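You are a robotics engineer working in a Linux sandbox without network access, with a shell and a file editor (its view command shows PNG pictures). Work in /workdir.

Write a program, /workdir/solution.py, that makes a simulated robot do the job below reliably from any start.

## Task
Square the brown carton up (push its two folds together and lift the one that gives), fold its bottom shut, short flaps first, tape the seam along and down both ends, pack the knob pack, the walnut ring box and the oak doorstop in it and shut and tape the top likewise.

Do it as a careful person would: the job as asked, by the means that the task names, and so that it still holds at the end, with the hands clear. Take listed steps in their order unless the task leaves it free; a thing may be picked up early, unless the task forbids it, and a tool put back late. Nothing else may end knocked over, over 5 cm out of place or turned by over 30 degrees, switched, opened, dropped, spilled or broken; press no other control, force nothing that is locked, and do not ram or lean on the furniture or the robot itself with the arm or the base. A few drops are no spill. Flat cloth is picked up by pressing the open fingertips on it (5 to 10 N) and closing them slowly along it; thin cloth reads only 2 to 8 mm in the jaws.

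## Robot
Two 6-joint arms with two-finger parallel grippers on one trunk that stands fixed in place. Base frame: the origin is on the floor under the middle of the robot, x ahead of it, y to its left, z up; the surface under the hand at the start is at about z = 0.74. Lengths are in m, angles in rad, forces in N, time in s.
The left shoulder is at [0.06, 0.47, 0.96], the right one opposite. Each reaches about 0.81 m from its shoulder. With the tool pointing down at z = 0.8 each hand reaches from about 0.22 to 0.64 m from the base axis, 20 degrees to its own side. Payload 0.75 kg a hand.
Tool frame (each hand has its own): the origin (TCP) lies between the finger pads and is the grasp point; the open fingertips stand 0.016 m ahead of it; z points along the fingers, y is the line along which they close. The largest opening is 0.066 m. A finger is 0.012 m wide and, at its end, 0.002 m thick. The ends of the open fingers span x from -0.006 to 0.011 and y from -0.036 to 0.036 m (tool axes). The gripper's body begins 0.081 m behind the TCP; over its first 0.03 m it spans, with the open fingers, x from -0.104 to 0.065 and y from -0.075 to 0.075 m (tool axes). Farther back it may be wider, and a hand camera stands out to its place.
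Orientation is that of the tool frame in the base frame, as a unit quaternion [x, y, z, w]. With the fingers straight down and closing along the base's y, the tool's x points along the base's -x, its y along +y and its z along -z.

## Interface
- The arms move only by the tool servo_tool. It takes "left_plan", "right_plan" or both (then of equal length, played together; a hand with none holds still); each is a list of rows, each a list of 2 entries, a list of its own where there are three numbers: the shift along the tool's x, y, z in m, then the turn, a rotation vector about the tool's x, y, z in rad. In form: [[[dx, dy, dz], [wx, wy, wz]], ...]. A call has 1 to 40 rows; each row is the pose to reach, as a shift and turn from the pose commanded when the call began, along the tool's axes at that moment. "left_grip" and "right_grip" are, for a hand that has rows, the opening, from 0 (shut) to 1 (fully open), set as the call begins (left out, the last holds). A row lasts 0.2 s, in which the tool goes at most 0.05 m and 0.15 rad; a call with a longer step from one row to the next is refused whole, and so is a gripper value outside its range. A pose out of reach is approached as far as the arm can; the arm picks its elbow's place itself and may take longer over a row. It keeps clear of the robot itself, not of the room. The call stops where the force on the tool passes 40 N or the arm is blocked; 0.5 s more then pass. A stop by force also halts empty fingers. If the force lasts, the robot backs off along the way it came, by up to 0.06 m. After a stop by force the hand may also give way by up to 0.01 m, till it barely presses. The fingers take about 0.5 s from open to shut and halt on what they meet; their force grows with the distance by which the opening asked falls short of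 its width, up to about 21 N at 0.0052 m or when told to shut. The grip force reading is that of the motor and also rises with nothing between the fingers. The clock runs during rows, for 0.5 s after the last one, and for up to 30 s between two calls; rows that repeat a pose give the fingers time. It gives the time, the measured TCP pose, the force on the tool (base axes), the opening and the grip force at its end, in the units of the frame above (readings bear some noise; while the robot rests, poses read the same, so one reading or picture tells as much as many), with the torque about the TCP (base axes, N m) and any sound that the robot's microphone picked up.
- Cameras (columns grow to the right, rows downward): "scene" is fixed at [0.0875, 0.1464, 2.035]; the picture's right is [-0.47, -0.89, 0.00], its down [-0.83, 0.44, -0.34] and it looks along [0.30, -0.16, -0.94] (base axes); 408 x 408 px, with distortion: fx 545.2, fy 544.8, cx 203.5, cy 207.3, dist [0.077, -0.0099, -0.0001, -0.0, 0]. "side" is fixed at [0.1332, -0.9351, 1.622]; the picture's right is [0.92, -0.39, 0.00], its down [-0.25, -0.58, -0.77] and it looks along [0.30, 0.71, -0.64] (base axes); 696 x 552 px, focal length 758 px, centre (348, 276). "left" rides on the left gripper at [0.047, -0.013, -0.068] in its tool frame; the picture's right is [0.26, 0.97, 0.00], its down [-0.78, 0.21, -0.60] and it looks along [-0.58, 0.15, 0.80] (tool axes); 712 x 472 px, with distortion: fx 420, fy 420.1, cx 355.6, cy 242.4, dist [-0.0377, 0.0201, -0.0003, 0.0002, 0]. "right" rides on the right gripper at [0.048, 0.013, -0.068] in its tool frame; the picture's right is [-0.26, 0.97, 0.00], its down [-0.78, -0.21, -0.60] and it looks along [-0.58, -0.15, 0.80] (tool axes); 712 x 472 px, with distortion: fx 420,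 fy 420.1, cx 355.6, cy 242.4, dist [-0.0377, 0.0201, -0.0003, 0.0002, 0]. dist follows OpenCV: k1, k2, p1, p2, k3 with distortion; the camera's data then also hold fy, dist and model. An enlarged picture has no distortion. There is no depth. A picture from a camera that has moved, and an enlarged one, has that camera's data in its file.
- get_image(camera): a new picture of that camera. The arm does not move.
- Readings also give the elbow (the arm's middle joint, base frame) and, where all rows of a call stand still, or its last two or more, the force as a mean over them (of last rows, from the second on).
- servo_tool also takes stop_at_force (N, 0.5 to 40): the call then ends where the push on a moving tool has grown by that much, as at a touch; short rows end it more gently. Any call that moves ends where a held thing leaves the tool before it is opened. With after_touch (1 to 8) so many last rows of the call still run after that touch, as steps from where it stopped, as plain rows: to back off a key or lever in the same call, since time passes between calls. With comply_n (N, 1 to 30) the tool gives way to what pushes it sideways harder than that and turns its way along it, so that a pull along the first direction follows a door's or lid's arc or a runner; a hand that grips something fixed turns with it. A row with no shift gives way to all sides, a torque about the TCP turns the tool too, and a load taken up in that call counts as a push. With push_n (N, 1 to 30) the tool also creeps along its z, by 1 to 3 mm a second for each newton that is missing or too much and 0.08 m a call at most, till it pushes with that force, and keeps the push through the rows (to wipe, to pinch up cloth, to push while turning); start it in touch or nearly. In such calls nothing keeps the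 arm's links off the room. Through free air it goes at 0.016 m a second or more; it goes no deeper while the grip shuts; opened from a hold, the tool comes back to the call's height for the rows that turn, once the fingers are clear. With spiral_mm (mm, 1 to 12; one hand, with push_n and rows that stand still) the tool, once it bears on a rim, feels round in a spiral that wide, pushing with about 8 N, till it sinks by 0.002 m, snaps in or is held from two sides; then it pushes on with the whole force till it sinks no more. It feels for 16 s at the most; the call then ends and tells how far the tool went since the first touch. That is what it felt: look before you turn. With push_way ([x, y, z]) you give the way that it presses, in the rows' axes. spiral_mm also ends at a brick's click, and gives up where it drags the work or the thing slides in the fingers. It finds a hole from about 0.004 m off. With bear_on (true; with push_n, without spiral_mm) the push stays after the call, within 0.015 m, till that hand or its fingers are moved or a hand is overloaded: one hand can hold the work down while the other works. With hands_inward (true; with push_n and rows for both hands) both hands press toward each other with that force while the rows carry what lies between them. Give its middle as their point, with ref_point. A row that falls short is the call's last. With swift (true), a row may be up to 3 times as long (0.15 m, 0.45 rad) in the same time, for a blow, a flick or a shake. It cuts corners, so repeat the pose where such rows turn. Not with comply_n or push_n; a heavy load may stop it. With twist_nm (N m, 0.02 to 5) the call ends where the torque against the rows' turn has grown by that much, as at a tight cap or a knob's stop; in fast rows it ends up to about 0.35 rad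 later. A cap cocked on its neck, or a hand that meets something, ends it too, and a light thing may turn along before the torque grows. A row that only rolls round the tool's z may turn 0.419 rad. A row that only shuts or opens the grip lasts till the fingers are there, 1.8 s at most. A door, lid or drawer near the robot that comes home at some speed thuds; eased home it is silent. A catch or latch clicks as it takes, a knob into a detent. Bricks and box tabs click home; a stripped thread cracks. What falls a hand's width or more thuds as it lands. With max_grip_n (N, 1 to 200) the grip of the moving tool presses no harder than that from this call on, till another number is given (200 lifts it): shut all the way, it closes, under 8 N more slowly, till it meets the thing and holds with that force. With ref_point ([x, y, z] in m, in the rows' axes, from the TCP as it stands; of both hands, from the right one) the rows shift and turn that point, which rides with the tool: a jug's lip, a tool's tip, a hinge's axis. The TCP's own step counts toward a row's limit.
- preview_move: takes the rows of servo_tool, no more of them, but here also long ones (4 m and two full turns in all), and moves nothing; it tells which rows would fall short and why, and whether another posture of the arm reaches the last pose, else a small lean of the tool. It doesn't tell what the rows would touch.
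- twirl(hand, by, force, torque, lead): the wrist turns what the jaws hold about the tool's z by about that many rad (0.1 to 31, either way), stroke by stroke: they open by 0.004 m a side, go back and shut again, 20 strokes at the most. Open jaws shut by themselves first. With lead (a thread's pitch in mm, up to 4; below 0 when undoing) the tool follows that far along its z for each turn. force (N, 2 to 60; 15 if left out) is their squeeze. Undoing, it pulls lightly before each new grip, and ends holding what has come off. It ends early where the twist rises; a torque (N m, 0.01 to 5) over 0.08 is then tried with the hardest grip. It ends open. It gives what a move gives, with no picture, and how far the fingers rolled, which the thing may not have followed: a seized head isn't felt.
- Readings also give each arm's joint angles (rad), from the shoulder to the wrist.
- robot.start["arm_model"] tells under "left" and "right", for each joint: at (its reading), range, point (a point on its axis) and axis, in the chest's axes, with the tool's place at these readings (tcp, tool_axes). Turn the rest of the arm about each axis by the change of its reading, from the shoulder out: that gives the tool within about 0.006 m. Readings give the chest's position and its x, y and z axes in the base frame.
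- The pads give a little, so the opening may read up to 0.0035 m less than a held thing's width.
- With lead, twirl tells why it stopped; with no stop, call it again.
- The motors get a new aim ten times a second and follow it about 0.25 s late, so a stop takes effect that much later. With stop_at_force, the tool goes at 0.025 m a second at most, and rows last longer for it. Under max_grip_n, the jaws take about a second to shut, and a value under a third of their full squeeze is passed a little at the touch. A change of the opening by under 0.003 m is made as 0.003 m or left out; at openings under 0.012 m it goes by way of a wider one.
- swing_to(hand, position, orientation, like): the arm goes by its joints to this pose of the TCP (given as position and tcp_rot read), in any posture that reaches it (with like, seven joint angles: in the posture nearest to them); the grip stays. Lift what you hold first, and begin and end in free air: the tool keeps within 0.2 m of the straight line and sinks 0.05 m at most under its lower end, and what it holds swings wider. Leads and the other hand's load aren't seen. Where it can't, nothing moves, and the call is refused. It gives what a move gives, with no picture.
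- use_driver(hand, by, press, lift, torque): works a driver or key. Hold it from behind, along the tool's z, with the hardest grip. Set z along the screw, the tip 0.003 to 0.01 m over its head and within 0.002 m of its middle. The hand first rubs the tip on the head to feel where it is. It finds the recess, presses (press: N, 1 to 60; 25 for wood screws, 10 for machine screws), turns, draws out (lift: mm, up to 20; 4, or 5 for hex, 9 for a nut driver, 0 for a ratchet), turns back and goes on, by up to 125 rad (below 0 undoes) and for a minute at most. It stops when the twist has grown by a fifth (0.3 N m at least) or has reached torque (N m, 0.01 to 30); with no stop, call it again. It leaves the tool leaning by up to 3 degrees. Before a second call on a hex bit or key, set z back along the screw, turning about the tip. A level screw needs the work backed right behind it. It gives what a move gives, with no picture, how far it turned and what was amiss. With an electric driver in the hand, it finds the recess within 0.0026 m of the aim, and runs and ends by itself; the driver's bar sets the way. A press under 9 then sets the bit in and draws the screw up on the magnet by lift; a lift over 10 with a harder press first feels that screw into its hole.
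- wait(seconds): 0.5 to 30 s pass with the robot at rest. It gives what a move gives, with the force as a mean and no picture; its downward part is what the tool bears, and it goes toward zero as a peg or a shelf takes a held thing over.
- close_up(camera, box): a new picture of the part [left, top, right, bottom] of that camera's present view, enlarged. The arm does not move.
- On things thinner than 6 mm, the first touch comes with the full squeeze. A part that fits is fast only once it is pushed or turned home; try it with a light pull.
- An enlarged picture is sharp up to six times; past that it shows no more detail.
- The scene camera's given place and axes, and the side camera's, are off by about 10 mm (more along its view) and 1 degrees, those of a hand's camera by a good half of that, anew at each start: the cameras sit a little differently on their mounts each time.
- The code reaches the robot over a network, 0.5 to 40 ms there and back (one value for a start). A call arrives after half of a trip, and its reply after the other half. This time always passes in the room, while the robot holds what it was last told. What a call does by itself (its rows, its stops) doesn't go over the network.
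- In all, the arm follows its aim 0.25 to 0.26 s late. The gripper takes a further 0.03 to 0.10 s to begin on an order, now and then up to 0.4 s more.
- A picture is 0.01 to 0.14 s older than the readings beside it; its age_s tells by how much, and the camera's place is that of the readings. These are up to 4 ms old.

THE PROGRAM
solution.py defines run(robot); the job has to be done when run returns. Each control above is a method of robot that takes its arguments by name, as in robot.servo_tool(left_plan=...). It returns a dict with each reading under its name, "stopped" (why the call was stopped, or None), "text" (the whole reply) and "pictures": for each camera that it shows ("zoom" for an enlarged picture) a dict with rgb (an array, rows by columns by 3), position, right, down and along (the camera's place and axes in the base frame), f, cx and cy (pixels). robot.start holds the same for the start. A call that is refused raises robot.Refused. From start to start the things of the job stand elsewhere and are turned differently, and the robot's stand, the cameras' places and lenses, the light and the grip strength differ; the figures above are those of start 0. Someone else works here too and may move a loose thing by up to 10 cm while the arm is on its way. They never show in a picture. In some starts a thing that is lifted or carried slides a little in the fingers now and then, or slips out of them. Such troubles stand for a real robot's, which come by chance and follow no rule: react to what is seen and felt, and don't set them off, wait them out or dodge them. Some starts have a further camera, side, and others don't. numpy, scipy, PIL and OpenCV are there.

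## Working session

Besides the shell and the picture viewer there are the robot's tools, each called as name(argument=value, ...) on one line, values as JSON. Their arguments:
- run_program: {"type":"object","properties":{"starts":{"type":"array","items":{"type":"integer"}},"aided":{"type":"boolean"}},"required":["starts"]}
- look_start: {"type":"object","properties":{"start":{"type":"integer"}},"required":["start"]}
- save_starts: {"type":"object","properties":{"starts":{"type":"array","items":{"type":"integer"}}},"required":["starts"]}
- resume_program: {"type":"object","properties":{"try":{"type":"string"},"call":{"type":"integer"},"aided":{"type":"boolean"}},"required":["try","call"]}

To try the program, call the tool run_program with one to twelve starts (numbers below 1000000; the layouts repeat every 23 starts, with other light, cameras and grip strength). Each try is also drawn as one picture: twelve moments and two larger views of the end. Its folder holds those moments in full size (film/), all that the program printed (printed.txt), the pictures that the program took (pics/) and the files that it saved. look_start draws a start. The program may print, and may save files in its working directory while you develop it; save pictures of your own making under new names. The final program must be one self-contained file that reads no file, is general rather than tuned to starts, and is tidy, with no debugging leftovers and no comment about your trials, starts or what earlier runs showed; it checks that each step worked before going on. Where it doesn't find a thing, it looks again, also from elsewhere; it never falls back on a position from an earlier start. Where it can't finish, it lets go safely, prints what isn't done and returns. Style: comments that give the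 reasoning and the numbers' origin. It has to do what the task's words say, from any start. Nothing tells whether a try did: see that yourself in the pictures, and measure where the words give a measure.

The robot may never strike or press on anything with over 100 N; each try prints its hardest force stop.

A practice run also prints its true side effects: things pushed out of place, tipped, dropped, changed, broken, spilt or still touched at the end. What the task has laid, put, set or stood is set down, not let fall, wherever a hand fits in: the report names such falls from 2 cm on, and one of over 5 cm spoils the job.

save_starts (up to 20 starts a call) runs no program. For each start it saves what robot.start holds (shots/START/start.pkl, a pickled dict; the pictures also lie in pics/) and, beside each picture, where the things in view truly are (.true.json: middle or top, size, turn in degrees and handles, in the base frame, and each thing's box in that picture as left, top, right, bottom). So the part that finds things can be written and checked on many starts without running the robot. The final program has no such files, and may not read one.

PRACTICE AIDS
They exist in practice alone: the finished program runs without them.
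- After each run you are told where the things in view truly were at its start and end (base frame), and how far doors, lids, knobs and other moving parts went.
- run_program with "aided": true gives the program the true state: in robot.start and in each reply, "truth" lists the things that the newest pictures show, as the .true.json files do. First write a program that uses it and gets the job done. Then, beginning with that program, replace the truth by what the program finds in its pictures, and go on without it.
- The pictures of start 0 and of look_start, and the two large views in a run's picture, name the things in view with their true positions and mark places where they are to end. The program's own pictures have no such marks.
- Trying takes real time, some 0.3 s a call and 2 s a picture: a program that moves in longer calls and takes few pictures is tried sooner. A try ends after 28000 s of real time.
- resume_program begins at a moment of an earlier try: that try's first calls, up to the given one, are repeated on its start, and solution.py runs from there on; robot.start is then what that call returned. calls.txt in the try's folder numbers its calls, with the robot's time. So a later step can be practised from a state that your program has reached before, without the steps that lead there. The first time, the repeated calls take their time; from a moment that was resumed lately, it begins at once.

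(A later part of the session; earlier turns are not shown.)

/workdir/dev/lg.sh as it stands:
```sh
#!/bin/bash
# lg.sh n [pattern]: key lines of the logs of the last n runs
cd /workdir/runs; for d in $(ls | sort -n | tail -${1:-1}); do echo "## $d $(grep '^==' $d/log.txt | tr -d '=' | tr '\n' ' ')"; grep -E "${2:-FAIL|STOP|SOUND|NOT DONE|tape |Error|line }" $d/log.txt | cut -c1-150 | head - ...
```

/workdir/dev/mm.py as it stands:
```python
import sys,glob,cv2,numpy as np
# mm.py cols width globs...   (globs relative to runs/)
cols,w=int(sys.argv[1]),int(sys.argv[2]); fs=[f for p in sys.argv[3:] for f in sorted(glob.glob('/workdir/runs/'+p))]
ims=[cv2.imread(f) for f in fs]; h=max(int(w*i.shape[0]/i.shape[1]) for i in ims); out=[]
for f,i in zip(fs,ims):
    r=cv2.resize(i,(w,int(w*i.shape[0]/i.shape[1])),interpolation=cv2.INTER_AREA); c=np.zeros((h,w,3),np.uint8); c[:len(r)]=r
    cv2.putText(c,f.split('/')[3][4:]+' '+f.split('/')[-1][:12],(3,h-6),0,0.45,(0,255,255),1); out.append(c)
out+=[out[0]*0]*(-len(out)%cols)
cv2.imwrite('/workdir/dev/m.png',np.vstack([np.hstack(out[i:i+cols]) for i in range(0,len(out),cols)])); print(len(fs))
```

run_program(starts=[21,23,28,32,33,34,35,36,37,38,39,40], aided=true)

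```text
start 21: the program ran to its end; ended at 1454 s after 764 calls; force stops 0; side effects: none; picture: runs/096_start21/film.png
truly, at the start (base frame, m): brown carton middle [0.357, -0.199, 0.742], turned -110.0 degrees; knob pack middle [0.377, -0.025, 0.756], turned 15.0 degrees; brown carton inside top [0.318, -0.185, 0.808], turned -110.0 degrees; walnut ring box middle [0.316, 0.088, 0.759], turned -55.0 degrees; oak doorstop middle [0.505, 0.026, 0.757], turned -110.0 degrees; brown carton back wall middle [0.312, -0.321, 0.75], turned to 178.0 degrees (shut 90.0, open 0.0); brown carton left wall middle [0.368, -0.171, 0.748], turned to 2.0 degrees (shut 90.0, open 0.0); brown carton back bottom flap middle [0.236, -0.293, 0.75], turned to 0.0 degrees (shut 90.0, open 0.0); brown carton back top flap middle [0.388, -0.35, 0.75], turned to 0.0 degrees (shut 90.0, open 0.0); brown carton right wall middle [0.301, -0.35, 0.744], turned to 2.0 degrees (shut 90.0, open 0.0); brown carton left bottom flap middle [0.295, -0.144, 0.748], turned to 0.0 degrees (shut 90.0, open 0.0); brown carton front bottom flap middle [0.281, -0.171, 0.742], turned to 0.0 degrees (shut 90.0, open 0.0); brown carton left top flap middle [0.44, -0.198, 0.748], turned to 0.0 degrees (shut 90.0, open 0.0); brown carton front top flap middle [0.434, -0.228, 0.742], turned to 0.0 degrees (shut 90.0, open 0.0); brown carton right bottom flap middle [0.229, -0.322, 0.744], turned to -0.0 degrees (shut 90.0, open 0.0); brown carton right top flap middle [0.374, -0.376, 0.744], turned to -0.0 degrees (shut 90.0, open 0.0)
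truly, at the end (base frame, m): brown carton middle [0.324, -0.093, 0.79], turned 145.0 degrees; knob pack middle [0.402, -0.084, 0.763], turned -127.0 degrees; brown carton inside top [0.362, -0.038, 0.748], turned 145.0 degrees; walnut ring box middle [0.376, -0.009, 0.763], turned 54.0 degrees; oak doorstop middle [0.318, -0.004, 0.764], turned 53.0 degrees; red tape gun middle [0.425, -0.554, 0.769], turned 12.0 degrees
truly, parts that move: brown carton back wall turns from 90 (shut) to 0 (open) degrees: 178 at the start, 45 to 178 on the way, 92.7 at the end; brown carton left wall turns from 90 (shut) to 0 (open) degrees: 2 at the start, 2 to 135 on the way, 87.3 at the end; brown carton back bottom flap turns from 90 (shut) to 0 (open) degrees: 0 at the start, 0 to 90.4 on the way, 90 at the end; brown carton back top flap turns from 90 (shut) to 0 (open) degrees: 0 at the start, -0.7 to 90.4 on the way, 90.4 at the end; brown carton right wall turns from 90 (shut) to 0 (open) degrees: 2 at the start, 2 to 135 on the way, 87.3 at the end; brown carton left bottom flap turns from 90 (shut) to 0 (open) degrees: 0 at the start, -11.9 to 147.6 on the way, 89.7 at the end; brown carton front bottom flap turns from 90 (shut) to 0 (open) degrees: 0 at the start, 0 to 90.4 on the way, 90 at the end; brown carton left top flap turns from 90 (shut) to 0 (open) degrees: 0 at the start, -0.1 to 145.4 on the way, 90.3 at the end

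start 23: the program ran to its end; ended at 1459 s after 796 calls; force stops 1, the hardest at 40 N; side effects: none; picture: runs/096_start23/film.png
truly, at the start (base frame, m): brown carton middle [0.391, -0.112, 0.742], turned -2.0 degrees; knob pack middle [0.325, 0.195, 0.756], turned -173.0 degrees; brown carton inside top [0.39, -0.154, 0.808], turned -2.0 degrees; walnut ring box middle [0.596, 0.178, 0.759], turned -127.0 degrees; oak doorstop middle [0.393, 0.102, 0.757], turned 30.0 degrees; brown carton left bottom flap middle [0.359, -0.188, 0.748], turned to 0.0 degrees (shut 90.0, open 0.0); brown carton front bottom flap middle [0.388, -0.193, 0.742], turned to 0.0 degrees (shut 90.0, open 0.0); brown carton left wall middle [0.361, -0.111, 0.748], turned to 2.0 degrees (shut 90.0, open 0.0); brown carton back bottom flap middle [0.518, -0.197, 0.75], turned to 0.0 degrees (shut 90.0, open 0.0); brown carton back wall middle [0.521, -0.116, 0.75], turned to 178.0 degrees (shut 90.0, open 0.0); brown carton left top flap middle [0.364, -0.033, 0.748], turned to 0.0 degrees (shut 90.0, open 0.0); brown carton front top flap middle [0.394, -0.03, 0.742], turned to 0.0 degrees (shut 90.0, open 0.0); brown carton back top flap middle [0.524, -0.035, 0.75], turned to 0.0 degrees (shut 90.0, open 0.0); red tape gun middle [0.455, -0.46, 0.769], turned 14.0 degrees; carton leaflet middle [0.754, -0.148, 0.873], turned -90.0 degrees
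truly, at the end (base frame, m): brown carton middle [0.321, -0.093, 0.79], turned 145.0 degrees; knob pack middle [0.398, -0.077, 0.763], turned 52.0 degrees; walnut ring box middle [0.338, -0.063, 0.764], turned 145.0 degrees; oak doorstop middle [0.316, 0.0, 0.764], turned 52.0 degrees; red tape gun middle [0.455, -0.459, 0.769], turned 14.0 degrees
truly, parts that move: brown carton left bottom flap turns from 90 (shut) to 0 (open) degrees: 0 at the start, -14.5 to 146.7 on the way, 89.7 at the end; brown carton front bottom flap turns from 90 (shut) to 0 (open) degrees: 0 at the start, 0 to 90.7 on the way, 90 at the end; brown carton left wall turns from 90 (shut) to 0 (open) degrees: 2 at the start, 2 to 135 on the way, 88.6 at the end; brown carton back bottom flap turns from 90 (shut) to 0 (open) degrees: 0 at the start, 0 to 90.5 on the way, 90 at the end; brown carton back wall turns from 90 (shut) to 0 (open) degrees: 178 at the start, 45 to 178 on the way, 91.4 at the end; brown carton left top flap turns from 90 (shut) to 0 (open) degrees: 0 at the start, 0 to 145.3 on the way, 91 at the end; brown carton front top flap turns from 90 (shut) to 0 (open) degrees: 0 at the start, -1.8 to 90.4 on the way, 90.2 at the end; brown carton back top flap turns from 90 (shut) to 0 (open) degrees: 0 at the start, -0.8 to 90.5 on the way, 90.5 at the end

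start 28: the program ran to its end; ended at 1686 s after 912 calls; force stops 0; side effects: parcel gun is still touched; picture: runs/096_start28/film.png
truly, at the start (base frame, m): brown carton middle [0.408, -0.118, 0.742], turned -118.0 degrees; knob pack middle [0.563, 0.187, 0.756], turned -176.0 degrees; brown carton inside top [0.371, -0.098, 0.808], turned -118.0 degrees; walnut ring box middle [0.391, 0.209, 0.759], turned -65.0 degrees; oak doorstop middle [0.446, 0.09, 0.757], turned 39.0 degrees; brown carton left bottom flap middle [0.354, -0.055, 0.748], turned to 0.0 degrees (shut 90.0, open 0.0); brown carton front bottom flap middle [0.336, -0.08, 0.742], turned to 0.0 degrees (shut 90.0, open 0.0); brown carton back bottom flap middle [0.274, -0.194, 0.75], turned to 0.0 degrees (shut 90.0, open 0.0); brown carton left wall middle [0.422, -0.092, 0.748], turned to 2.0 degrees (shut 90.0, open 0.0); brown carton right bottom flap middle [0.264, -0.222, 0.744], turned to -0.0 degrees (shut 90.0, open 0.0); brown carton back wall middle [0.346, -0.232, 0.75], turned to 178.0 degrees (shut 90.0, open 0.0); brown carton right wall middle [0.331, -0.259, 0.744], turned to 2.0 degrees (shut 90.0, open 0.0); brown carton left top flap middle [0.49, -0.129, 0.748], turned to 0.0 degrees (shut 90.0, open 0.0); brown carton front top flap middle [0.479, -0.157, 0.742], turned to 0.0 degrees (shut 90.0, open 0.0); brown carton back top flap middle [0.417, -0.271, 0.75], turned to 0.0 degrees (shut 90.0, open 0.0); brown carton right top flap middle [0.4, -0.296, 0.744], turned to -0.0 degrees (shut 90.0, open 0.0)
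truly, at the end (base frame, m): brown carton middle [0.322, -0.093, 0.79], turned 144.0 degrees; knob pack middle [0.404, -0.071, 0.763], turned 56.0 degrees; brown carton inside top [0.361, -0.039, 0.748], turned 144.0 degrees; walnut ring box middle [0.374, -0.01, 0.763], turned 54.0 degrees; oak doorstop middle [0.315, -0.001, 0.764], turned 52.0 degrees; red tape gun middle [0.226, -0.31, 0.755], turned -121.0 degrees
truly, parts that move: brown carton left bottom flap turns from 90 (shut) to 0 (open) degrees: 0 at the start, -10.4 to 147.7 on the way, 89.7 at the end; brown carton front bottom flap turns from 90 (shut) to 0 (open) degrees: 0 at the start, 0 to 90.5 on the way, 90 at the end; brown carton back bottom flap turns from 90 (shut) to 0 (open) degrees: 0 at the start, 0 to 90.4 on the way, 90 at the end; brown carton left wall turns from 90 (shut) to 0 (open) degrees: 2 at the start, 2 to 135 on the way, 87 at the end; brown carton right bottom flap turns from 90 (shut) to 0 (open) degrees: -0 at the start, -12 to 147.4 on the way, 89.7 at the end; brown carton back wall turns from 90 (shut) to 0 (open) degrees: 178 at the start, 45 to 178 on the way, 93 at the end; brown carton right wall turns from 90 (shut) to 0 (open) degrees: 2 at the start, 2 to 135 on the way, 87 at the end; brown carton left top flap turns from 90 (shut) to 0 (open) degrees: 0 at the start, 0 to 145.3 on the way, 88.4 at the end

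start 32: the program ran to its end; ended at 1014 s after 563 calls; force stops 0; side effects: none; picture: runs/096_start32/film.png
truly, at the start (base frame, m): brown carton middle [0.473, -0.233, 0.742], turned -128.0 degrees; knob pack middle [0.423, -0.036, 0.756], turned 14.0 degrees; brown carton inside top [0.44, -0.207, 0.808], turned -128.0 degrees; walnut ring box middle [0.398, 0.048, 0.759], turned -91.0 degrees; oak doorstop middle [0.503, 0.094, 0.757], turned 129.0 degrees; brown carton back wall middle [0.394, -0.336, 0.75], turned to 178.0 degrees (shut 90.0, open 0.0); brown carton right wall middle [0.375, -0.36, 0.744], turned to 2.0 degrees (shut 90.0, open 0.0); brown carton back top flap middle [0.458, -0.386, 0.75], turned to 0.0 degrees (shut 90.0, open 0.0); brown carton back bottom flap middle [0.329, -0.286, 0.75], turned to 0.0 degrees (shut 90.0, open 0.0); brown carton right top flap middle [0.437, -0.407, 0.744], turned to -0.0 degrees (shut 90.0, open 0.0); brown carton right bottom flap middle [0.314, -0.312, 0.744], turned to -0.0 degrees (shut 90.0, open 0.0); brown carton front top flap middle [0.538, -0.283, 0.742], turned to 0.0 degrees (shut 90.0, open 0.0); red tape gun middle [0.475, -0.539, 0.769], turned 11.0 degrees; brown carton left wall middle [0.492, -0.209, 0.748], turned to 2.0 degrees (shut 90.0, open 0.0); brown carton front bottom flap middle [0.409, -0.183, 0.742], turned to 0.0 degrees (shut 90.0, open 0.0); brown carton left top flap middle [0.553, -0.257, 0.748], turned to 0.0 degrees (shut 90.0, open 0.0)
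truly, at the end (base frame, m): brown carton middle [0.314, -0.082, 0.854], turned -34.0 degrees; knob pack middle [0.582, -0.412, 0.756], turned 121.0 degrees; brown carton inside top [0.351, -0.027, 0.896], turned -34.0 degrees; walnut ring box middle [0.604, -0.299, 0.759], turned -130.0 degrees; oak doorstop middle [0.503, 0.094, 0.757], turned 129.0 degrees; red tape gun middle [0.518, -0.319, 0.779], turned 150.0 degrees
truly, parts that move: brown carton back wall turns from 90 (shut) to 0 (open) degrees: 178 at the start, 45 to 178 on the way, 93 at the end; brown carton right wall turns from 90 (shut) to 0 (open) degrees: 2 at the start, 2 to 135.1 on the way, 87 at the end; brown carton back top flap turns from 90 (shut) to 0 (open) degrees: 0 at the start, -0.1 to 4.9 on the way, 1.3 at the end; brown carton back bottom flap turns from 90 (shut) to 0 (open) degrees: 0 at the start, -0.5 to 90.4 on the way, 88.1 at the end; brown carton right top flap turns from 90 (shut) to 0 (open) degrees: -0 at the start, -0 to 0.8 on the way, 0.8 at the end; brown carton right bottom flap turns from 90 (shut) to 0 (open) degrees: -0 at the start, -9.9 to 147.3 on the way, 90.4 at the end; brown carton front top flap turns from 90 (shut) to 0 (open) degrees: 0 at the start, -2.2 to 1.1 on the way, 0.9 at the end; brown carton left wall turns from 90 (shut) to 0 (open) degrees: 2 at the start, 2 to 135.1 on the way, 87 at the end

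start 33: the program ran to its end; ended at 1456 s after 763 calls; force stops 0; side effects: none; picture: runs/096_start33/film.png
truly, at the start (base frame, m): brown carton middle [0.455, -0.186, 0.742], turned -74.0 degrees; knob pack middle [0.524, 0.018, 0.756], turned 136.0 degrees; brown carton inside top [0.415, -0.198, 0.808], turned -74.0 degrees; walnut ring box middle [0.325, -0.009, 0.759], turned 9.0 degrees; oak doorstop middle [0.459, 0.124, 0.757], turned 167.0 degrees; brown carton back bottom flap middle [0.412, -0.333, 0.75], turned to 0.0 degrees (shut 90.0, open 0.0); brown carton back wall middle [0.491, -0.311, 0.75], turned to 178.0 degrees (shut 90.0, open 0.0); red tape gun middle [0.457, -0.491, 0.769], turned 5.0 degrees; brown carton back top flap middle [0.569, -0.289, 0.75], turned to 0.0 degrees (shut 90.0, open 0.0); brown carton front bottom flap middle [0.377, -0.208, 0.742], turned to 0.0 degrees (shut 90.0, open 0.0); brown carton left bottom flap middle [0.373, -0.178, 0.748], turned to 0.0 degrees (shut 90.0, open 0.0); brown carton left wall middle [0.447, -0.157, 0.748], turned to 2.0 degrees (shut 90.0, open 0.0); brown carton front top flap middle [0.533, -0.164, 0.742], turned to 0.0 degrees (shut 90.0, open 0.0); brown carton left top flap middle [0.522, -0.136, 0.748], turned to 0.0 degrees (shut 90.0, open 0.0); carton leaflet middle [0.742, -0.211, 0.873], turned -90.0 degrees
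truly, at the end (base frame, m): brown carton middle [0.32, -0.093, 0.79], turned 145.0 degrees; knob pack middle [0.405, -0.056, 0.763], turned -126.0 degrees; brown carton inside top [0.359, -0.038, 0.748], turned 145.0 degrees; walnut ring box middle [0.334, -0.062, 0.764], turned -125.0 degrees; oak doorstop middle [0.303, -0.006, 0.764], turned -126.0 degrees; red tape gun middle [0.454, -0.49, 0.769], turned 5.0 degrees
truly, parts that move: brown carton back bottom flap turns from 90 (shut) to 0 (open) degrees: 0 at the start, 0 to 90.4 on the way, 90 at the end; brown carton back wall turns from 90 (shut) to 0 (open) degrees: 178 at the start, 45 to 178 on the way, 93 at the end; brown carton back top flap turns from 90 (shut) to 0 (open) degrees: 0 at the start, -1.1 to 90.4 on the way, 90.4 at the end; brown carton front bottom flap turns from 90 (shut) to 0 (open) degrees: 0 at the start, 0 to 90.4 on the way, 90 at the end; brown carton left bottom flap turns from 90 (shut) to 0 (open) degrees: 0 at the start, -10.7 to 147.3 on the way, 89.7 at the end; brown carton left wall turns from 90 (shut) to 0 (open) degrees: 2 at the start, 2 to 135 on the way, 87 at the end; brown carton front top flap turns from 90 (shut) to 0 (open) degrees: 0 at the start, -1.5 to 90.4 on the way, 90.2 at the end; brown carton left top flap turns from 90 (shut) to 0 (open) degrees: 0 at the start, 0 to 145.5 on the way, 90.4 at the end

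start 34: the program ran to its end; ended at 1371 s after 734 calls; force stops 0; side effects: none; picture: runs/096_start34/film.png
truly, at the start (base frame, m): brown carton middle [0.413, -0.073, 0.742], turned -68.0 degrees; knob pack middle [0.596, 0.124, 0.756], turned -99.0 degrees; brown carton inside top [0.374, -0.089, 0.808], turned -68.0 degrees; walnut ring box middle [0.349, 0.153, 0.759], turned 140.0 degrees; oak doorstop middle [0.467, 0.135, 0.757], turned -4.0 degrees; brown carton back bottom flap middle [0.386, -0.224, 0.75], turned to 0.0 degrees (shut 90.0, open 0.0); brown carton back wall middle [0.461, -0.194, 0.75], turned to 178.0 degrees (shut 90.0, open 0.0); brown carton front bottom flap middle [0.337, -0.104, 0.742], turned to 0.0 degrees (shut 90.0, open 0.0); brown carton left bottom flap middle [0.33, -0.074, 0.748], turned to 0.0 degrees (shut 90.0, open 0.0); brown carton left wall middle [0.402, -0.045, 0.748], turned to 2.0 degrees (shut 90.0, open 0.0); brown carton back top flap middle [0.537, -0.164, 0.75], turned to 0.0 degrees (shut 90.0, open 0.0); brown carton front top flap middle [0.488, -0.043, 0.742], turned to 0.0 degrees (shut 90.0, open 0.0); brown carton left top flap middle [0.473, -0.017, 0.748], turned to 0.0 degrees (shut 90.0, open 0.0); red tape gun middle [0.466, -0.434, 0.769], turned 25.0 degrees; carton leaflet middle [0.754, -0.147, 0.873], turned -88.0 degrees
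truly, at the end (base frame, m): brown carton middle [0.319, -0.092, 0.79], turned 146.0 degrees; knob pack middle [0.397, -0.078, 0.763], turned -125.0 degrees; brown carton inside top [0.357, -0.037, 0.748], turned 146.0 degrees; walnut ring box middle [0.37, -0.007, 0.763], turned 146.0 degrees; oak doorstop middle [0.306, -0.009, 0.764], turned -121.0 degrees; red tape gun middle [0.463, -0.437, 0.769], turned 25.0 degrees
truly, parts that move: brown carton back bottom flap turns from 90 (shut) to 0 (open) degrees: 0 at the start, 0 to 90.4 on the way, 90 at the end; brown carton back wall turns from 90 (shut) to 0 (open) degrees: 178 at the start, 45 to 178 on the way, 93 at the end; brown carton front bottom flap turns from 90 (shut) to 0 (open) degrees: 0 at the start, 0 to 90.4 on the way, 90 at the end; brown carton left bottom flap turns from 90 (shut) to 0 (open) degrees: 0 at the start, -11.4 to 147.9 on the way, 89.7 at the end; brown carton left wall turns from 90 (shut) to 0 (open) degrees: 2 at the start, 2 to 135 on the way, 87 at the end; brown carton back top flap turns from 90 (shut) to 0 (open) degrees: 0 at the start, 0 to 90.4 on the way, 90.4 at the end; brown carton front top flap turns from 90 (shut) to 0 (open) degrees: 0 at the start, -1.5 to 90.4 on the way, 90.2 at the end; brown carton left top flap turns from 90 (shut) to 0 (open) degrees: 0 at the start, 0 to 145.4 on the way, 90.3 at the end

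start 35: the program ran to its end; ended at 1422 s after 749 calls; force stops 0; side effects: none; picture: runs/096_start35/film.png
truly, at the start (base frame, m): brown carton middle [0.415, -0.146, 0.742], turned -78.0 degrees; knob pack middle [0.491, 0.047, 0.756], turned 176.0 degrees; brown carton inside top [0.373, -0.155, 0.808], turned -78.0 degrees; walnut ring box middle [0.545, 0.129, 0.759], turned -49.0 degrees; oak doorstop middle [0.336, 0.127, 0.757], turned 179.0 degrees; brown carton back wall middle [0.442, -0.273, 0.75], turned to 178.0 degrees (shut 90.0, open 0.0); brown carton back bottom flap middle [0.362, -0.29, 0.75], turned to 0.0 degrees (shut 90.0, open 0.0); brown carton back top flap middle [0.521, -0.256, 0.75], turned to 0.0 degrees (shut 90.0, open 0.0); brown carton front bottom flap middle [0.335, -0.163, 0.742], turned to 0.0 degrees (shut 90.0, open 0.0); brown carton left bottom flap middle [0.333, -0.133, 0.748], turned to 0.0 degrees (shut 90.0, open 0.0); brown carton left wall middle [0.408, -0.117, 0.748], turned to 2.0 degrees (shut 90.0, open 0.0); brown carton front top flap middle [0.494, -0.129, 0.742], turned to 0.0 degrees (shut 90.0, open 0.0); brown carton left top flap middle [0.484, -0.1, 0.748], turned to 0.0 degrees (shut 90.0, open 0.0); red tape gun middle [0.421, -0.497, 0.769], turned 10.0 degrees; carton leaflet middle [0.711, -0.205, 0.873], turned -88.0 degrees
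truly, at the end (base frame, m): brown carton middle [0.321, -0.094, 0.79], turned 146.0 degrees; knob pack middle [0.399, -0.077, 0.763], turned 55.0 degrees; brown carton inside top [0.358, -0.038, 0.748], turned 146.0 degrees; walnut ring box middle [0.336, -0.063, 0.763], turned -124.0 degrees; oak doorstop middle [0.315, -0.003, 0.764], turned 55.0 degrees; red tape gun middle [0.422, -0.499, 0.769], turned 10.0 degrees
truly, parts that move: brown carton back wall turns from 90 (shut) to 0 (open) degrees: 178 at the start, 45 to 178 on the way, 92.1 at the end; brown carton back bottom flap turns from 90 (shut) to 0 (open) degrees: 0 at the start, 0 to 90.5 on the way, 90 at the end; brown carton back top flap turns from 90 (shut) to 0 (open) degrees: 0 at the start, -0.8 to 90.4 on the way, 90 at the end; brown carton front bottom flap turns from 90 (shut) to 0 (open) degrees: 0 at the start, 0 to 90.4 on the way, 90 at the end; brown carton left bottom flap turns from 90 (shut) to 0 (open) degrees: 0 at the start, -12.1 to 147.1 on the way, 89.7 at the end; brown carton left wall turns from 90 (shut) to 0 (open) degrees: 2 at the start, 2 to 135 on the way, 87.9 at the end; brown carton front top flap turns from 90 (shut) to 0 (open) degrees: 0 at the start, -1.5 to 90.4 on the way, 90.2 at the end; brown carton left top flap turns from 90 (shut) to 0 (open) degrees: 0 at the start, 0 to 145.3 on the way, 89.8 at the end

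start 36: the program ran to its end; ended at 1410 s after 740 calls; force stops 0; side effects: none; picture: runs/096_start36/film.png
truly, at the start (base frame, m): brown carton middle [0.39, -0.09, 0.742], turned -90.0 degrees; knob pack middle [0.55, 0.005, 0.756], turned 97.0 degrees; brown carton inside top [0.348, -0.09, 0.808], turned -90.0 degrees; walnut ring box middle [0.393, 0.183, 0.759], turned 20.0 degrees; oak doorstop middle [0.466, 0.117, 0.757], turned 88.0 degrees; brown carton back wall middle [0.39, -0.22, 0.75], turned to 178.0 degrees (shut 90.0, open 0.0); brown carton back bottom flap middle [0.309, -0.22, 0.75], turned to 0.0 degrees (shut 90.0, open 0.0); brown carton right wall middle [0.39, -0.25, 0.744], turned to 2.0 degrees (shut 90.0, open 0.0); brown carton back top flap middle [0.471, -0.22, 0.75], turned to 0.0 degrees (shut 90.0, open 0.0); brown carton right bottom flap middle [0.312, -0.25, 0.744], turned to -0.0 degrees (shut 90.0, open 0.0); brown carton left wall middle [0.39, -0.06, 0.748], turned to 2.0 degrees (shut 90.0, open 0.0); brown carton right top flap middle [0.467, -0.25, 0.744], turned to -0.0 degrees (shut 90.0, open 0.0); brown carton front bottom flap middle [0.309, -0.09, 0.742], turned to 0.0 degrees (shut 90.0, open 0.0); brown carton left bottom flap middle [0.313, -0.06, 0.748], turned to 0.0 degrees (shut 90.0, open 0.0); brown carton front top flap middle [0.471, -0.09, 0.742], turned to 0.0 degrees (shut 90.0, open 0.0); brown carton left top flap middle [0.467, -0.06, 0.748], turned to 0.0 degrees (shut 90.0, open 0.0)
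truly, at the end (base frame, m): brown carton middle [0.324, -0.096, 0.79], turned 144.0 degrees; knob pack middle [0.414, -0.066, 0.763], turned -124.0 degrees; brown carton inside top [0.363, -0.041, 0.748], turned 144.0 degrees; walnut ring box middle [0.341, -0.067, 0.762], turned -125.0 degrees; oak doorstop middle [0.313, -0.011, 0.764], turned -123.0 degrees; red tape gun middle [0.434, -0.463, 0.769], turned 10.0 degrees
truly, parts that move: brown carton back wall turns from 90 (shut) to 0 (open) degrees: 178 at the start, 45 to 178 on the way, 90.8 at the end; brown carton back bottom flap turns from 90 (shut) to 0 (open) degrees: 0 at the start, -1.8 to 90.7 on the way, 90 at the end; brown carton right wall turns from 90 (shut) to 0 (open) degrees: 2 at the start, 2 to 135 on the way, 89.2 at the end; brown carton back top flap turns from 90 (shut) to 0 (open) degrees: 0 at the start, -0.3 to 90.4 on the way, 90.3 at the end; brown carton right bottom flap turns from 90 (shut) to 0 (open) degrees: -0 at the start, -12.6 to 146.7 on the way, 89.7 at the end; brown carton left wall turns from 90 (shut) to 0 (open) degrees: 2 at the start, 2 to 135 on the way, 89.2 at the end; brown carton right top flap turns from 90 (shut) to 0 (open) degrees: -0 at the start, -0 to 142.2 on the way, 89.9 at the end; brown carton front bottom flap turns from 90 (shut) to 0 (open) degrees: 0 at the start, -0.9 to 90.5 on the way, 90 at the end

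start 37: the program ran to its end; ended at 1503 s after 808 calls; force stops 0; side effects: none; picture: runs/096_start37/film.png
truly, at the start (base frame, m): brown carton middle [0.424, -0.128, 0.742], turned -81.0 degrees; knob pack middle [0.612, 0.048, 0.756], turned -90.0 degrees; brown carton inside top [0.382, -0.135, 0.808], turned -81.0 degrees; walnut ring box middle [0.373, 0.04, 0.759], turned -61.0 degrees; oak doorstop middle [0.467, 0.191, 0.757], turned 178.0 degrees; brown carton back bottom flap middle [0.363, -0.269, 0.75], turned to 0.0 degrees (shut 90.0, open 0.0); brown carton back wall middle [0.444, -0.257, 0.75], turned to 178.0 degrees (shut 90.0, open 0.0); brown carton front bottom flap middle [0.343, -0.141, 0.742], turned to 0.0 degrees (shut 90.0, open 0.0); brown carton left bottom flap middle [0.343, -0.11, 0.748], turned to 0.0 degrees (shut 90.0, open 0.0); brown carton right bottom flap middle [0.372, -0.298, 0.744], turned to -0.0 degrees (shut 90.0, open 0.0); brown carton left wall middle [0.419, -0.099, 0.748], turned to 2.0 degrees (shut 90.0, open 0.0); brown carton right wall middle [0.448, -0.287, 0.744], turned to 2.0 degrees (shut 90.0, open 0.0); brown carton back top flap middle [0.524, -0.244, 0.75], turned to 0.0 degrees (shut 90.0, open 0.0); brown carton left top flap middle [0.496, -0.087, 0.748], turned to 0.0 degrees (shut 90.0, open 0.0); brown carton front top flap middle [0.504, -0.116, 0.742], turned to 0.0 degrees (shut 90.0, open 0.0); brown carton right top flap middle [0.525, -0.274, 0.744], turned to -0.0 degrees (shut 90.0, open 0.0)
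truly, at the end (base frame, m): brown carton middle [0.323, -0.095, 0.79], turned 147.0 degrees; knob pack middle [0.397, -0.077, 0.763], turned -122.0 degrees; brown carton inside top [0.359, -0.039, 0.748], turned 147.0 degrees; walnut ring box middle [0.371, -0.009, 0.763], turned -32.0 degrees; oak doorstop middle [0.305, -0.009, 0.764], turned -125.0 degrees; red tape gun middle [0.494, -0.439, 0.769], turned 15.0 degrees
truly, parts that move: brown carton back bottom flap turns from 90 (shut) to 0 (open) degrees: 0 at the start, 0 to 90.4 on the way, 90.1 at the end; brown carton back wall turns from 90 (shut) to 0 (open) degrees: 178 at the start, 45 to 178 on the way, 92.3 at the end; brown carton front bottom flap turns from 90 (shut) to 0 (open) degrees: 0 at the start, 0 to 90.5 on the way, 90.1 at the end; brown carton left bottom flap turns from 90 (shut) to 0 (open) degrees: 0 at the start, -11.6 to 147.5 on the way, 89.7 at the end; brown carton right bottom flap turns from 90 (shut) to 0 (open) degrees: -0 at the start, -10.8 to 147.6 on the way, 89.7 at the end; brown carton left wall turns from 90 (shut) to 0 (open) degrees: 2 at the start, 2 to 135 on the way, 87.7 at the end; brown carton right wall turns from 90 (shut) to 0 (open) degrees: 2 at the start, 2 to 135 on the way, 87.7 at the end; brown carton back top flap turns from 90 (shut) to 0 (open) degrees: 0 at the start, -1 to 90.1 on the way, 89.9 at the end

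start 38: the program ran to its end; ended at 308 s after 123 calls; force stops 0; side effects: none; picture: runs/096_start38/film.png
truly, at the start (base frame, m): brown carton middle [0.475, -0.118, 0.742], turned -103.0 degrees; knob pack middle [0.572, 0.123, 0.756], turned 60.0 degrees; brown carton inside top [0.434, -0.109, 0.808], turned -103.0 degrees; walnut ring box middle [0.322, 0.053, 0.759], turned 0.0 degrees; oak doorstop middle [0.476, 0.123, 0.757], turned -94.0 degrees; brown carton left bottom flap middle [0.406, -0.072, 0.748], turned to 0.0 degrees (shut 90.0, open 0.0); brown carton front bottom flap middle [0.396, -0.101, 0.742], turned to 0.0 degrees (shut 90.0, open 0.0); brown carton left wall middle [0.482, -0.089, 0.748], turned to 2.0 degrees (shut 90.0, open 0.0); brown carton back bottom flap middle [0.368, -0.228, 0.75], turned to 0.0 degrees (shut 90.0, open 0.0); brown carton right bottom flap middle [0.365, -0.258, 0.744], turned to -0.0 degrees (shut 90.0, open 0.0); brown carton back wall middle [0.447, -0.245, 0.75], turned to 178.0 degrees (shut 90.0, open 0.0); brown carton right wall middle [0.44, -0.275, 0.744], turned to 2.0 degrees (shut 90.0, open 0.0); brown carton left top flap middle [0.557, -0.106, 0.748], turned to 0.0 degrees (shut 90.0, open 0.0); brown carton front top flap middle [0.555, -0.136, 0.742], turned to 0.0 degrees (shut 90.0, open 0.0); brown carton back top flap middle [0.526, -0.263, 0.75], turned to 0.0 degrees (shut 90.0, open 0.0); brown carton right top flap middle [0.516, -0.291, 0.744], turned to -0.0 degrees (shut 90.0, open 0.0)
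truly, at the end (base frame, m): brown carton middle [0.475, -0.118, 0.742], turned -103.0 degrees; knob pack middle [0.572, 0.123, 0.756], turned 60.0 degrees; brown carton inside top [0.434, -0.109, 0.808], turned -103.0 degrees; walnut ring box middle [0.322, 0.053, 0.759], turned 0.0 degrees; oak doorstop middle [0.476, 0.123, 0.757], turned -94.0 degrees; red tape gun middle [0.466, -0.438, 0.769], turned 18.0 degrees; brown carton right bottom flap middle [0.365, -0.258, 0.744], turned to -0.0 degrees (shut 90.0, open 0.0)
truly, parts that move: brown carton left bottom flap turns from 90 (shut) to 0 (open) degrees: 0 at the start, 0 to 0 on the way, 0 at the end; brown carton front bottom flap turns from 90 (shut) to 0 (open) degrees: 0 at the start, 0 to 0 on the way, 0 at the end; brown carton left wall turns from 90 (shut) to 0 (open) degrees: 2 at the start, 2 to 2 on the way, 2 at the end; brown carton back bottom flap turns from 90 (shut) to 0 (open) degrees: 0 at the start, 0 to 0 on the way, 0 at the end; brown carton right bottom flap turns from 90 (shut) to 0 (open) degrees: -0 at the start, -0 to -0 on the way, -0 at the end; brown carton back wall turns from 90 (shut) to 0 (open) degrees: 178 at the start, 178 to 178 on the way, 178 at the end; brown carton right wall turns from 90 (shut) to 0 (open) degrees: 2 at the start, 2 to 2 on the way, 2 at the end; brown carton left top flap turns from 90 (shut) to 0 (open) degrees: 0 at the start, 0 to 0 on the way, 0 at the end

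start 39: the program ran to its end; ended at 1348 s after 699 calls; force stops 0; side effects: none; picture: runs/096_start39/film.png
truly, at the start (base frame, m): brown carton middle [0.39, -0.19, 0.742], turned -90.0 degrees; knob pack middle [0.43, -0.012, 0.756], turned -11.0 degrees; brown carton inside top [0.348, -0.19, 0.808], turned -90.0 degrees; walnut ring box middle [0.325, -0.052, 0.759], turned 31.0 degrees; oak doorstop middle [0.307, 0.065, 0.757], turned 31.0 degrees; brown carton back top flap middle [0.471, -0.32, 0.75], turned to 0.0 degrees (shut 90.0, open 0.0); brown carton back wall middle [0.39, -0.32, 0.75], turned to 178.0 degrees (shut 90.0, open 0.0); brown carton right top flap middle [0.467, -0.35, 0.744], turned to -0.0 degrees (shut 90.0, open 0.0); brown carton right wall middle [0.39, -0.35, 0.744], turned to 2.0 degrees (shut 90.0, open 0.0); brown carton back bottom flap middle [0.309, -0.32, 0.75], turned to 0.0 degrees (shut 90.0, open 0.0); brown carton right bottom flap middle [0.312, -0.35, 0.744], turned to -0.0 degrees (shut 90.0, open 0.0); brown carton front top flap middle [0.471, -0.19, 0.742], turned to 0.0 degrees (shut 90.0, open 0.0); red tape gun middle [0.434, -0.561, 0.769], turned 10.0 degrees; brown carton left top flap middle [0.467, -0.16, 0.748], turned to 0.0 degrees (shut 90.0, open 0.0); brown carton left wall middle [0.39, -0.16, 0.748], turned to 2.0 degrees (shut 90.0, open 0.0); brown carton left bottom flap middle [0.312, -0.16, 0.748], turned to 0.0 degrees (shut 90.0, open 0.0)
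truly, at the end (base frame, m): brown carton middle [0.251, -0.028, 0.854], turned -37.0 degrees; knob pack middle [0.559, -0.419, 0.756], turned -88.0 degrees; brown carton inside top [0.291, 0.025, 0.896], turned -37.0 degrees; walnut ring box middle [0.567, -0.313, 0.759], turned -119.0 degrees; oak doorstop middle [0.309, -0.458, 0.757], turned 87.0 degrees; red tape gun middle [0.439, -0.561, 0.769], turned 10.0 degrees
truly, parts that move: brown carton back top flap turns from 90 (shut) to 0 (open) degrees: 0 at the start, -0.6 to 5.8 on the way, 0.8 at the end; brown carton back wall turns from 90 (shut) to 0 (open) degrees: 178 at the start, 45 to 178 on the way, 92.5 at the end; brown carton right top flap turns from 90 (shut) to 0 (open) degrees: -0 at the start, -0 to -0 on the way, -0 at the end; brown carton right wall turns from 90 (shut) to 0 (open) degrees: 2 at the start, 2 to 135.1 on the way, 87.5 at the end; brown carton back bottom flap turns from 90 (shut) to 0 (open) degrees: 0 at the start, -0.8 to 90.5 on the way, 90.4 at the end; brown carton right bottom flap turns from 90 (shut) to 0 (open) degrees: -0 at the start, -10.2 to 148.1 on the way, 91 at the end; brown carton front top flap turns from 90 (shut) to 0 (open) degrees: 0 at the start, -2.4 to 2 on the way, 0.4 at the end; brown carton left top flap turns from 90 (shut) to 0 (open) degrees: 0 at the start, 0 to 0 on the way, 0 at the end

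start 40: the program ran to its end; ended at 1468 s after 768 calls; force stops 0; side effects: none; picture: runs/096_start40/film.png
truly, at the start (base frame, m): brown carton middle [0.412, -0.168, 0.742], turned -92.0 degrees; knob pack middle [0.593, -0.142, 0.756], turned 108.0 degrees; brown carton inside top [0.37, -0.167, 0.808], turned -92.0 degrees; walnut ring box middle [0.308, 0.076, 0.759], turned 121.0 degrees; oak doorstop middle [0.498, 0.006, 0.757], turned -101.0 degrees; brown carton back bottom flap middle [0.325, -0.295, 0.75], turned to 0.0 degrees (shut 90.0, open 0.0); brown carton back wall middle [0.406, -0.298, 0.75], turned to 178.0 degrees (shut 90.0, open 0.0); brown carton left bottom flap middle [0.336, -0.135, 0.748], turned to 0.0 degrees (shut 90.0, open 0.0); brown carton front bottom flap middle [0.33, -0.165, 0.742], turned to 0.0 degrees (shut 90.0, open 0.0); brown carton left wall middle [0.413, -0.138, 0.748], turned to 2.0 degrees (shut 90.0, open 0.0); brown carton back top flap middle [0.487, -0.302, 0.75], turned to 0.0 degrees (shut 90.0, open 0.0); brown carton front top flap middle [0.493, -0.172, 0.742], turned to 0.0 degrees (shut 90.0, open 0.0); brown carton left top flap middle [0.49, -0.142, 0.748], turned to 0.0 degrees (shut 90.0, open 0.0); red tape gun middle [0.468, -0.485, 0.769], turned 0.0 degrees
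truly, at the end (base frame, m): brown carton middle [0.252, -0.041, 0.854], turned -36.0 degrees; knob pack middle [0.546, 0.118, 0.756], turned -1.0 degrees; brown carton inside top [0.292, 0.013, 0.896], turned -36.0 degrees; walnut ring box middle [0.595, -0.27, 0.759], turned -32.0 degrees; oak doorstop middle [0.587, -0.369, 0.757], turned 121.0 degrees; red tape gun middle [0.469, -0.483, 0.769], turned 4.0 degrees
truly, parts that move: brown carton back bottom flap turns from 90 (shut) to 0 (open) degrees: 0 at the start, -1.9 to 91 on the way, 90.4 at the end; brown carton back wall turns from 90 (shut) to 0 (open) degrees: 178 at the start, 45 to 178 on the way, 92.3 at the end; brown carton left bottom flap turns from 90 (shut) to 0 (open) degrees: 0 at the start, -11.9 to 148.4 on the way, 90.4 at the end; brown carton front bottom flap turns from 90 (shut) to 0 (open) degrees: 0 at the start, -1.5 to 91.3 on the way, 90.3 at the end; brown carton left wall turns from 90 (shut) to 0 (open) degrees: 2 at the start, 2 to 135 on the way, 87.7 at the end; brown carton back top flap turns from 90 (shut) to 0 (open) degrees: 0 at the start, -1.5 to 4.3 on the way, 1.5 at the end; brown carton front top flap turns from 90 (shut) to 0 (open) degrees: 0 at the start, -3.4 to 3.5 on the way, -1.5 at the end; brown carton left top flap turns from 90 (shut) to 0 (open) degrees: 0 at the start, 0 to 0 on the way, 0 at the end
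```

```bash
cd /workdir; dev/lg.sh 12 "FAIL|STOP|SOUND|NOT DONE|tape [01]|Error|line " 12 | cut -c1-135; grep -h handle runs/096*/log.txt | cut -d' ' -f3 | sort -n | tr '\n' ' '
```

```text
## 096_start21  cal 52  survey 95  square 227  stand 252  bottom 419  over 451  knob 512  doorstop 563  ring 591  top 763 
419 tape 1.00 [60. 40.]
763 tape 1.00 [70. 70.]
## 096_start23  cal 54  survey 102  square 257  stand 284  bottom 449  over 487  knob 542  doorstop 570  ring 620  top 795 
218 STOP stopped in row 2 (right hand): the force on the tool passed its limit at 40 N (the readings are from after the
218 FAIL square_up>square>fold : stopped in row 2 (right hand): the force on the tool passed its limit at 40 N (the readings are from
449 tape 1.00 [40. 55.]
584 STOP stopped in row 7 (left hand): the held thing left the tool; the commanded pose is now the measured one
584 FAIL pack>pick : stopped in row 7 (left hand): the held thing left the tool; the commanded pose is now the measured o
795 tape 1.00 [70. 70.]
## 096_start28  cal 51  survey 93  square 239  stand 263  bottom 419  over 451  knob 525  doorstop 556  ring 609 
419 tape 1.00 [35. 60.]
570 FAIL pack>pick : the walnut ring box is not held squarely
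782 tape 0.07 [10. 10.]
782 FAIL shut>check_tape : the tape does not run all along the seam and down both ends
885 STOP stopped in row 8 (right hand): the held thing left the tool; the commanded pose is now the measured one
885 FAIL shut>tidy_gun>put_gun_back>swing_gun>swing : stopped in row 8 (right hand): the held thing left the tool; the commanded pose i
909 FAIL shut>tidy_gun>find : the tape gun is not to be seen
NOT DONE top
## 096_start32  cal 46  survey 98  square 230  stand 255 
418 tape 1.00 [10. 55.]
418 FAIL shut>check_tape : the tape does not run all along the seam and down both ends
477 FAIL shut>lay_tape>roll>settle>follow : the right arm does not reach [ 0.618 -0.179  1.054]
558 STOP stopped in row 5 (right hand): the held thing left the tool; the commanded pose is now the measured one
558 FAIL shut>bring_gun : stopped in row 5 (right hand): the held thing left the tool; the commanded pose is now the measured 
NOT DONE bottom
## 096_start33  cal 53  survey 102  square 252  stand 277  bottom 444  over 476  knob 531  doorstop 565  ring 601  top 762 
444 tape 1.00 [40. 55.]
762 tape 1.00 [70. 70.]
## 096_start34  cal 48  survey 92  square 214  stand 239  bottom 403  over 438  knob 508  doorstop 540  ring 568  top 733 
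403 tape 1.00 [55. 60.]
733 tape 1.00 [70. 70.]
## 096_start35  cal 51  survey 93  square 196  stand 221  bottom 378  over 412  knob 495  doorstop 530  ring 561  top 748 
378 tape 1.00 [60. 40.]
748 tape 1.00 [70. 70.]
## 096_start36  cal 54  survey 96  square 213  stand 241  bottom 417  over 448  knob 502  doorstop 539  ring 571  top 739 
417 tape 1.00 [40. 40.]
739 tape 1.00 [70. 45.]
## 096_start37  cal 54  survey 104  square 218  stand 284  bottom 442  over 478  knob 570  doorstop 604  ring 641  top 807 
442 tape 1.00 [60. 40.]
807 tape 1.00 [70. 70.]
## 096_start38  cal 56 
78 FAIL survey>find : the tape gun is not to be seen
99 FAIL survey>find : the tape gun is not to be seen
120 FAIL survey>find : the tape gun is not to be seen
NOT DONE survey
## 096_start39  cal 55  survey 105  square 235  stand 259 
417 tape 1.00 [20. 60.]
417 FAIL shut>check_tape : the tape does not run all along the seam and down both ends
557 tape 1.00 [20. 60.]
557 FAIL shut>check_tape : the tape does not run all along the seam and down both ends
696 tape 1.00 [15. 65.]
696 FAIL shut>check_tape : the tape does not run all along the seam and down both ends
NOT DONE bottom
## 096_start40  cal 52  survey 100  square 317  stand 340 
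186 STOP stopped in row 7 (right hand): the held thing left the tool; the commanded pose is now the measured one
186 FAIL set_aside>pick : stopped in row 7 (right hand): the held thing left the tool; the commanded pose is now the measured 
205 FAIL set_aside>set_down>settle>follow : the right arm does not reach [0.554 0.082 0.778]
500 tape 0.33 [10. 10.]
500 FAIL shut>check_tape : the tape does not run all along the seam and down both ends
623 tape 1.00 [10. 60.]
623 FAIL shut>check_tape : the tape does not run all along the seam and down both ends
765 tape 1.00 [10. 65.]
765 FAIL shut>check_tape : the tape does not run all along the seam and down both ends
NOT DONE bottom
0.07 0.07 0.08 0.17 0.24 0.25 0.25 0.25 0.25 0.25 0.38 0.39 0.40 0.41 0.44 0.44 0.53 0.54 0.57 0.58 0.59 0.64 0.66 0.67 0.72 0.74 0.85 
```

```bash
cd /workdir; grep -h -B1 -A1 handle runs/096_start{38,21,23,33,34,36}/log.txt | grep -E "handle|tape g" | cut -c1-70 | head -50; python3 dev/mm.py 4 400 '096_start38/see_0[67]*_0.jpg'
```

```text
60 see tape g [ 467 -437] [18] 0.85 1.00 | ([0.466, -0.438], 18.0)
60 handle 0.25 : 475 -118 742 -103 0 W None  | l -1 -1 10 w66 | r 1 -2
62 see tape g [443 109] [9] 0.15 1.00 | ([0.466, -0.438], 18.0)
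64 see tape g [ 467 -437] [18] 0.82 1.00 | ([0.466, -0.438], 18.0)
64 handle 0.24 : 475 -118 742 -103 0 W None  | l -1 -1 10 w66 | r 1 -2
69 see tape g [ 457 -441] [18] 0.59 0.96 | ([0.466, -0.438], 18.0)
75 see tape g [ 543 -425] [156] 0.85 0.87 | ([0.466, -0.438], 18.0)
75 handle 0.07 : 475 -118 742 -103 0 W None  | l -2 -1 10 w66 | r -1 -
78 see tape g [331  -8] [65] 0.05 0.75 | ([0.466, -0.438], 18.0)
83 see tape g [ 467 -437] [18] 0.84 1.00 | ([0.466, -0.438], 18.0)
83 handle 0.25 : 475 -118 742 -103 0 W None  | l -2 -1 10 w66 | r -1 -
85 see tape g [446  99] [5] 0.15 1.00 | ([0.466, -0.438], 18.0)
87 see tape g [ 467 -437] [18] 0.83 1.00 | ([0.466, -0.438], 18.0)
87 handle 0.25 : 475 -118 742 -103 0 W None  | l -2 -1 10 w66 | r -1 -
90 see tape g [ 456 -441] [18] 0.61 0.97 | ([0.466, -0.438], 18.0)
96 see tape g [ 544 -425] [156] 0.81 0.87 | ([0.466, -0.438], 18.0)
96 handle 0.08 : 475 -118 742 -103 0 W None  | l -2 -1 10 w66 | r -1 -
99 see tape g [332  -9] [64] 0.06 0.75 | ([0.466, -0.438], 18.0)
104 see tape g [ 467 -437] [18] 0.83 1.00 | ([0.466, -0.438], 18.0)
104 handle 0.25 : 475 -118 742 -103 0 W None  | l -1 -1 10 w66 | r 0 -
106 see tape g [446  99] [5] 0.15 1.00 | ([0.466, -0.438], 18.0)
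108 see tape g [ 467 -437] [18] 0.84 1.00 | ([0.466, -0.438], 18.0)
108 handle 0.25 : 475 -118 742 -103 0 W None  | l -1 -1 10 w66 | r 0 -
111 see tape g [ 456 -441] [18] 0.62 0.97 | ([0.466, -0.438], 18.0)
117 see tape g [ 543 -425] [156] 0.85 0.88 | ([0.466, -0.438], 18.0)
117 handle 0.07 : 475 -118 742 -103 0 W None  | l -1 -1 10 w66 | r -1 
120 see tape g [327 -20] [75] 0.10 0.77 | ([0.466, -0.438], 18.0)
56 see tape g [ 427 -557] [12] 0.94 1.00 | ([0.424, -0.553], 12.0)
56 handle 0.72 : 357 -199 742 -110 0 W 2.0  | l -2 2 6 w66 | r 1 -1 5 
67 see tape g [ 460 -462] [15] 0.81 1.00 | ([0.455, -0.46], 14.0)
67 handle 0.57 : 391 -112 742 -2 0 W None  | l -3 -2 6 w66 | r -1 -2 1
57 see tape g [ 460 -493] [4] 0.94 1.00 | ([0.457, -0.491], 5.0)
57 handle 0.44 : 455 -186 742 -74 0 W None  | l 1 0 4 w66 | r 0 1 4 w6
59 see tape g [481  62] [131] 0.26 1.00 | ([0.457, -0.491], 5.0)
61 see tape g [ 460 -493] [5] 0.91 1.00 | ([0.457, -0.491], 5.0)
61 handle 0.44 : 455 -186 742 -74 0 W None  | l 1 0 4 w66 | r 0 1 4 w6
66 see tape g [ 458 -494] [4] 0.88 1.00 | ([0.457, -0.491], 5.0)
66 handle 0.67 : 455 -186 742 -74 0 W None  | l 1 0 4 w66 | r 0 -1 3 w
52 see tape g [ 463 -439] [25] 0.93 0.95 | 
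52 handle 0.64 : 413 -73 742 -68 0 W None  | l 2 0 4 w66 | r -6 -1 12 
58 see tape g [ 432 -460] [10] 0.93 0.96 | ([0.434, -0.461], 10.0)
58 handle 0.59 : 390 -90 742 -90 0 W None  | l 0 0 6 w66 | r -2 -1 6 w
7
```

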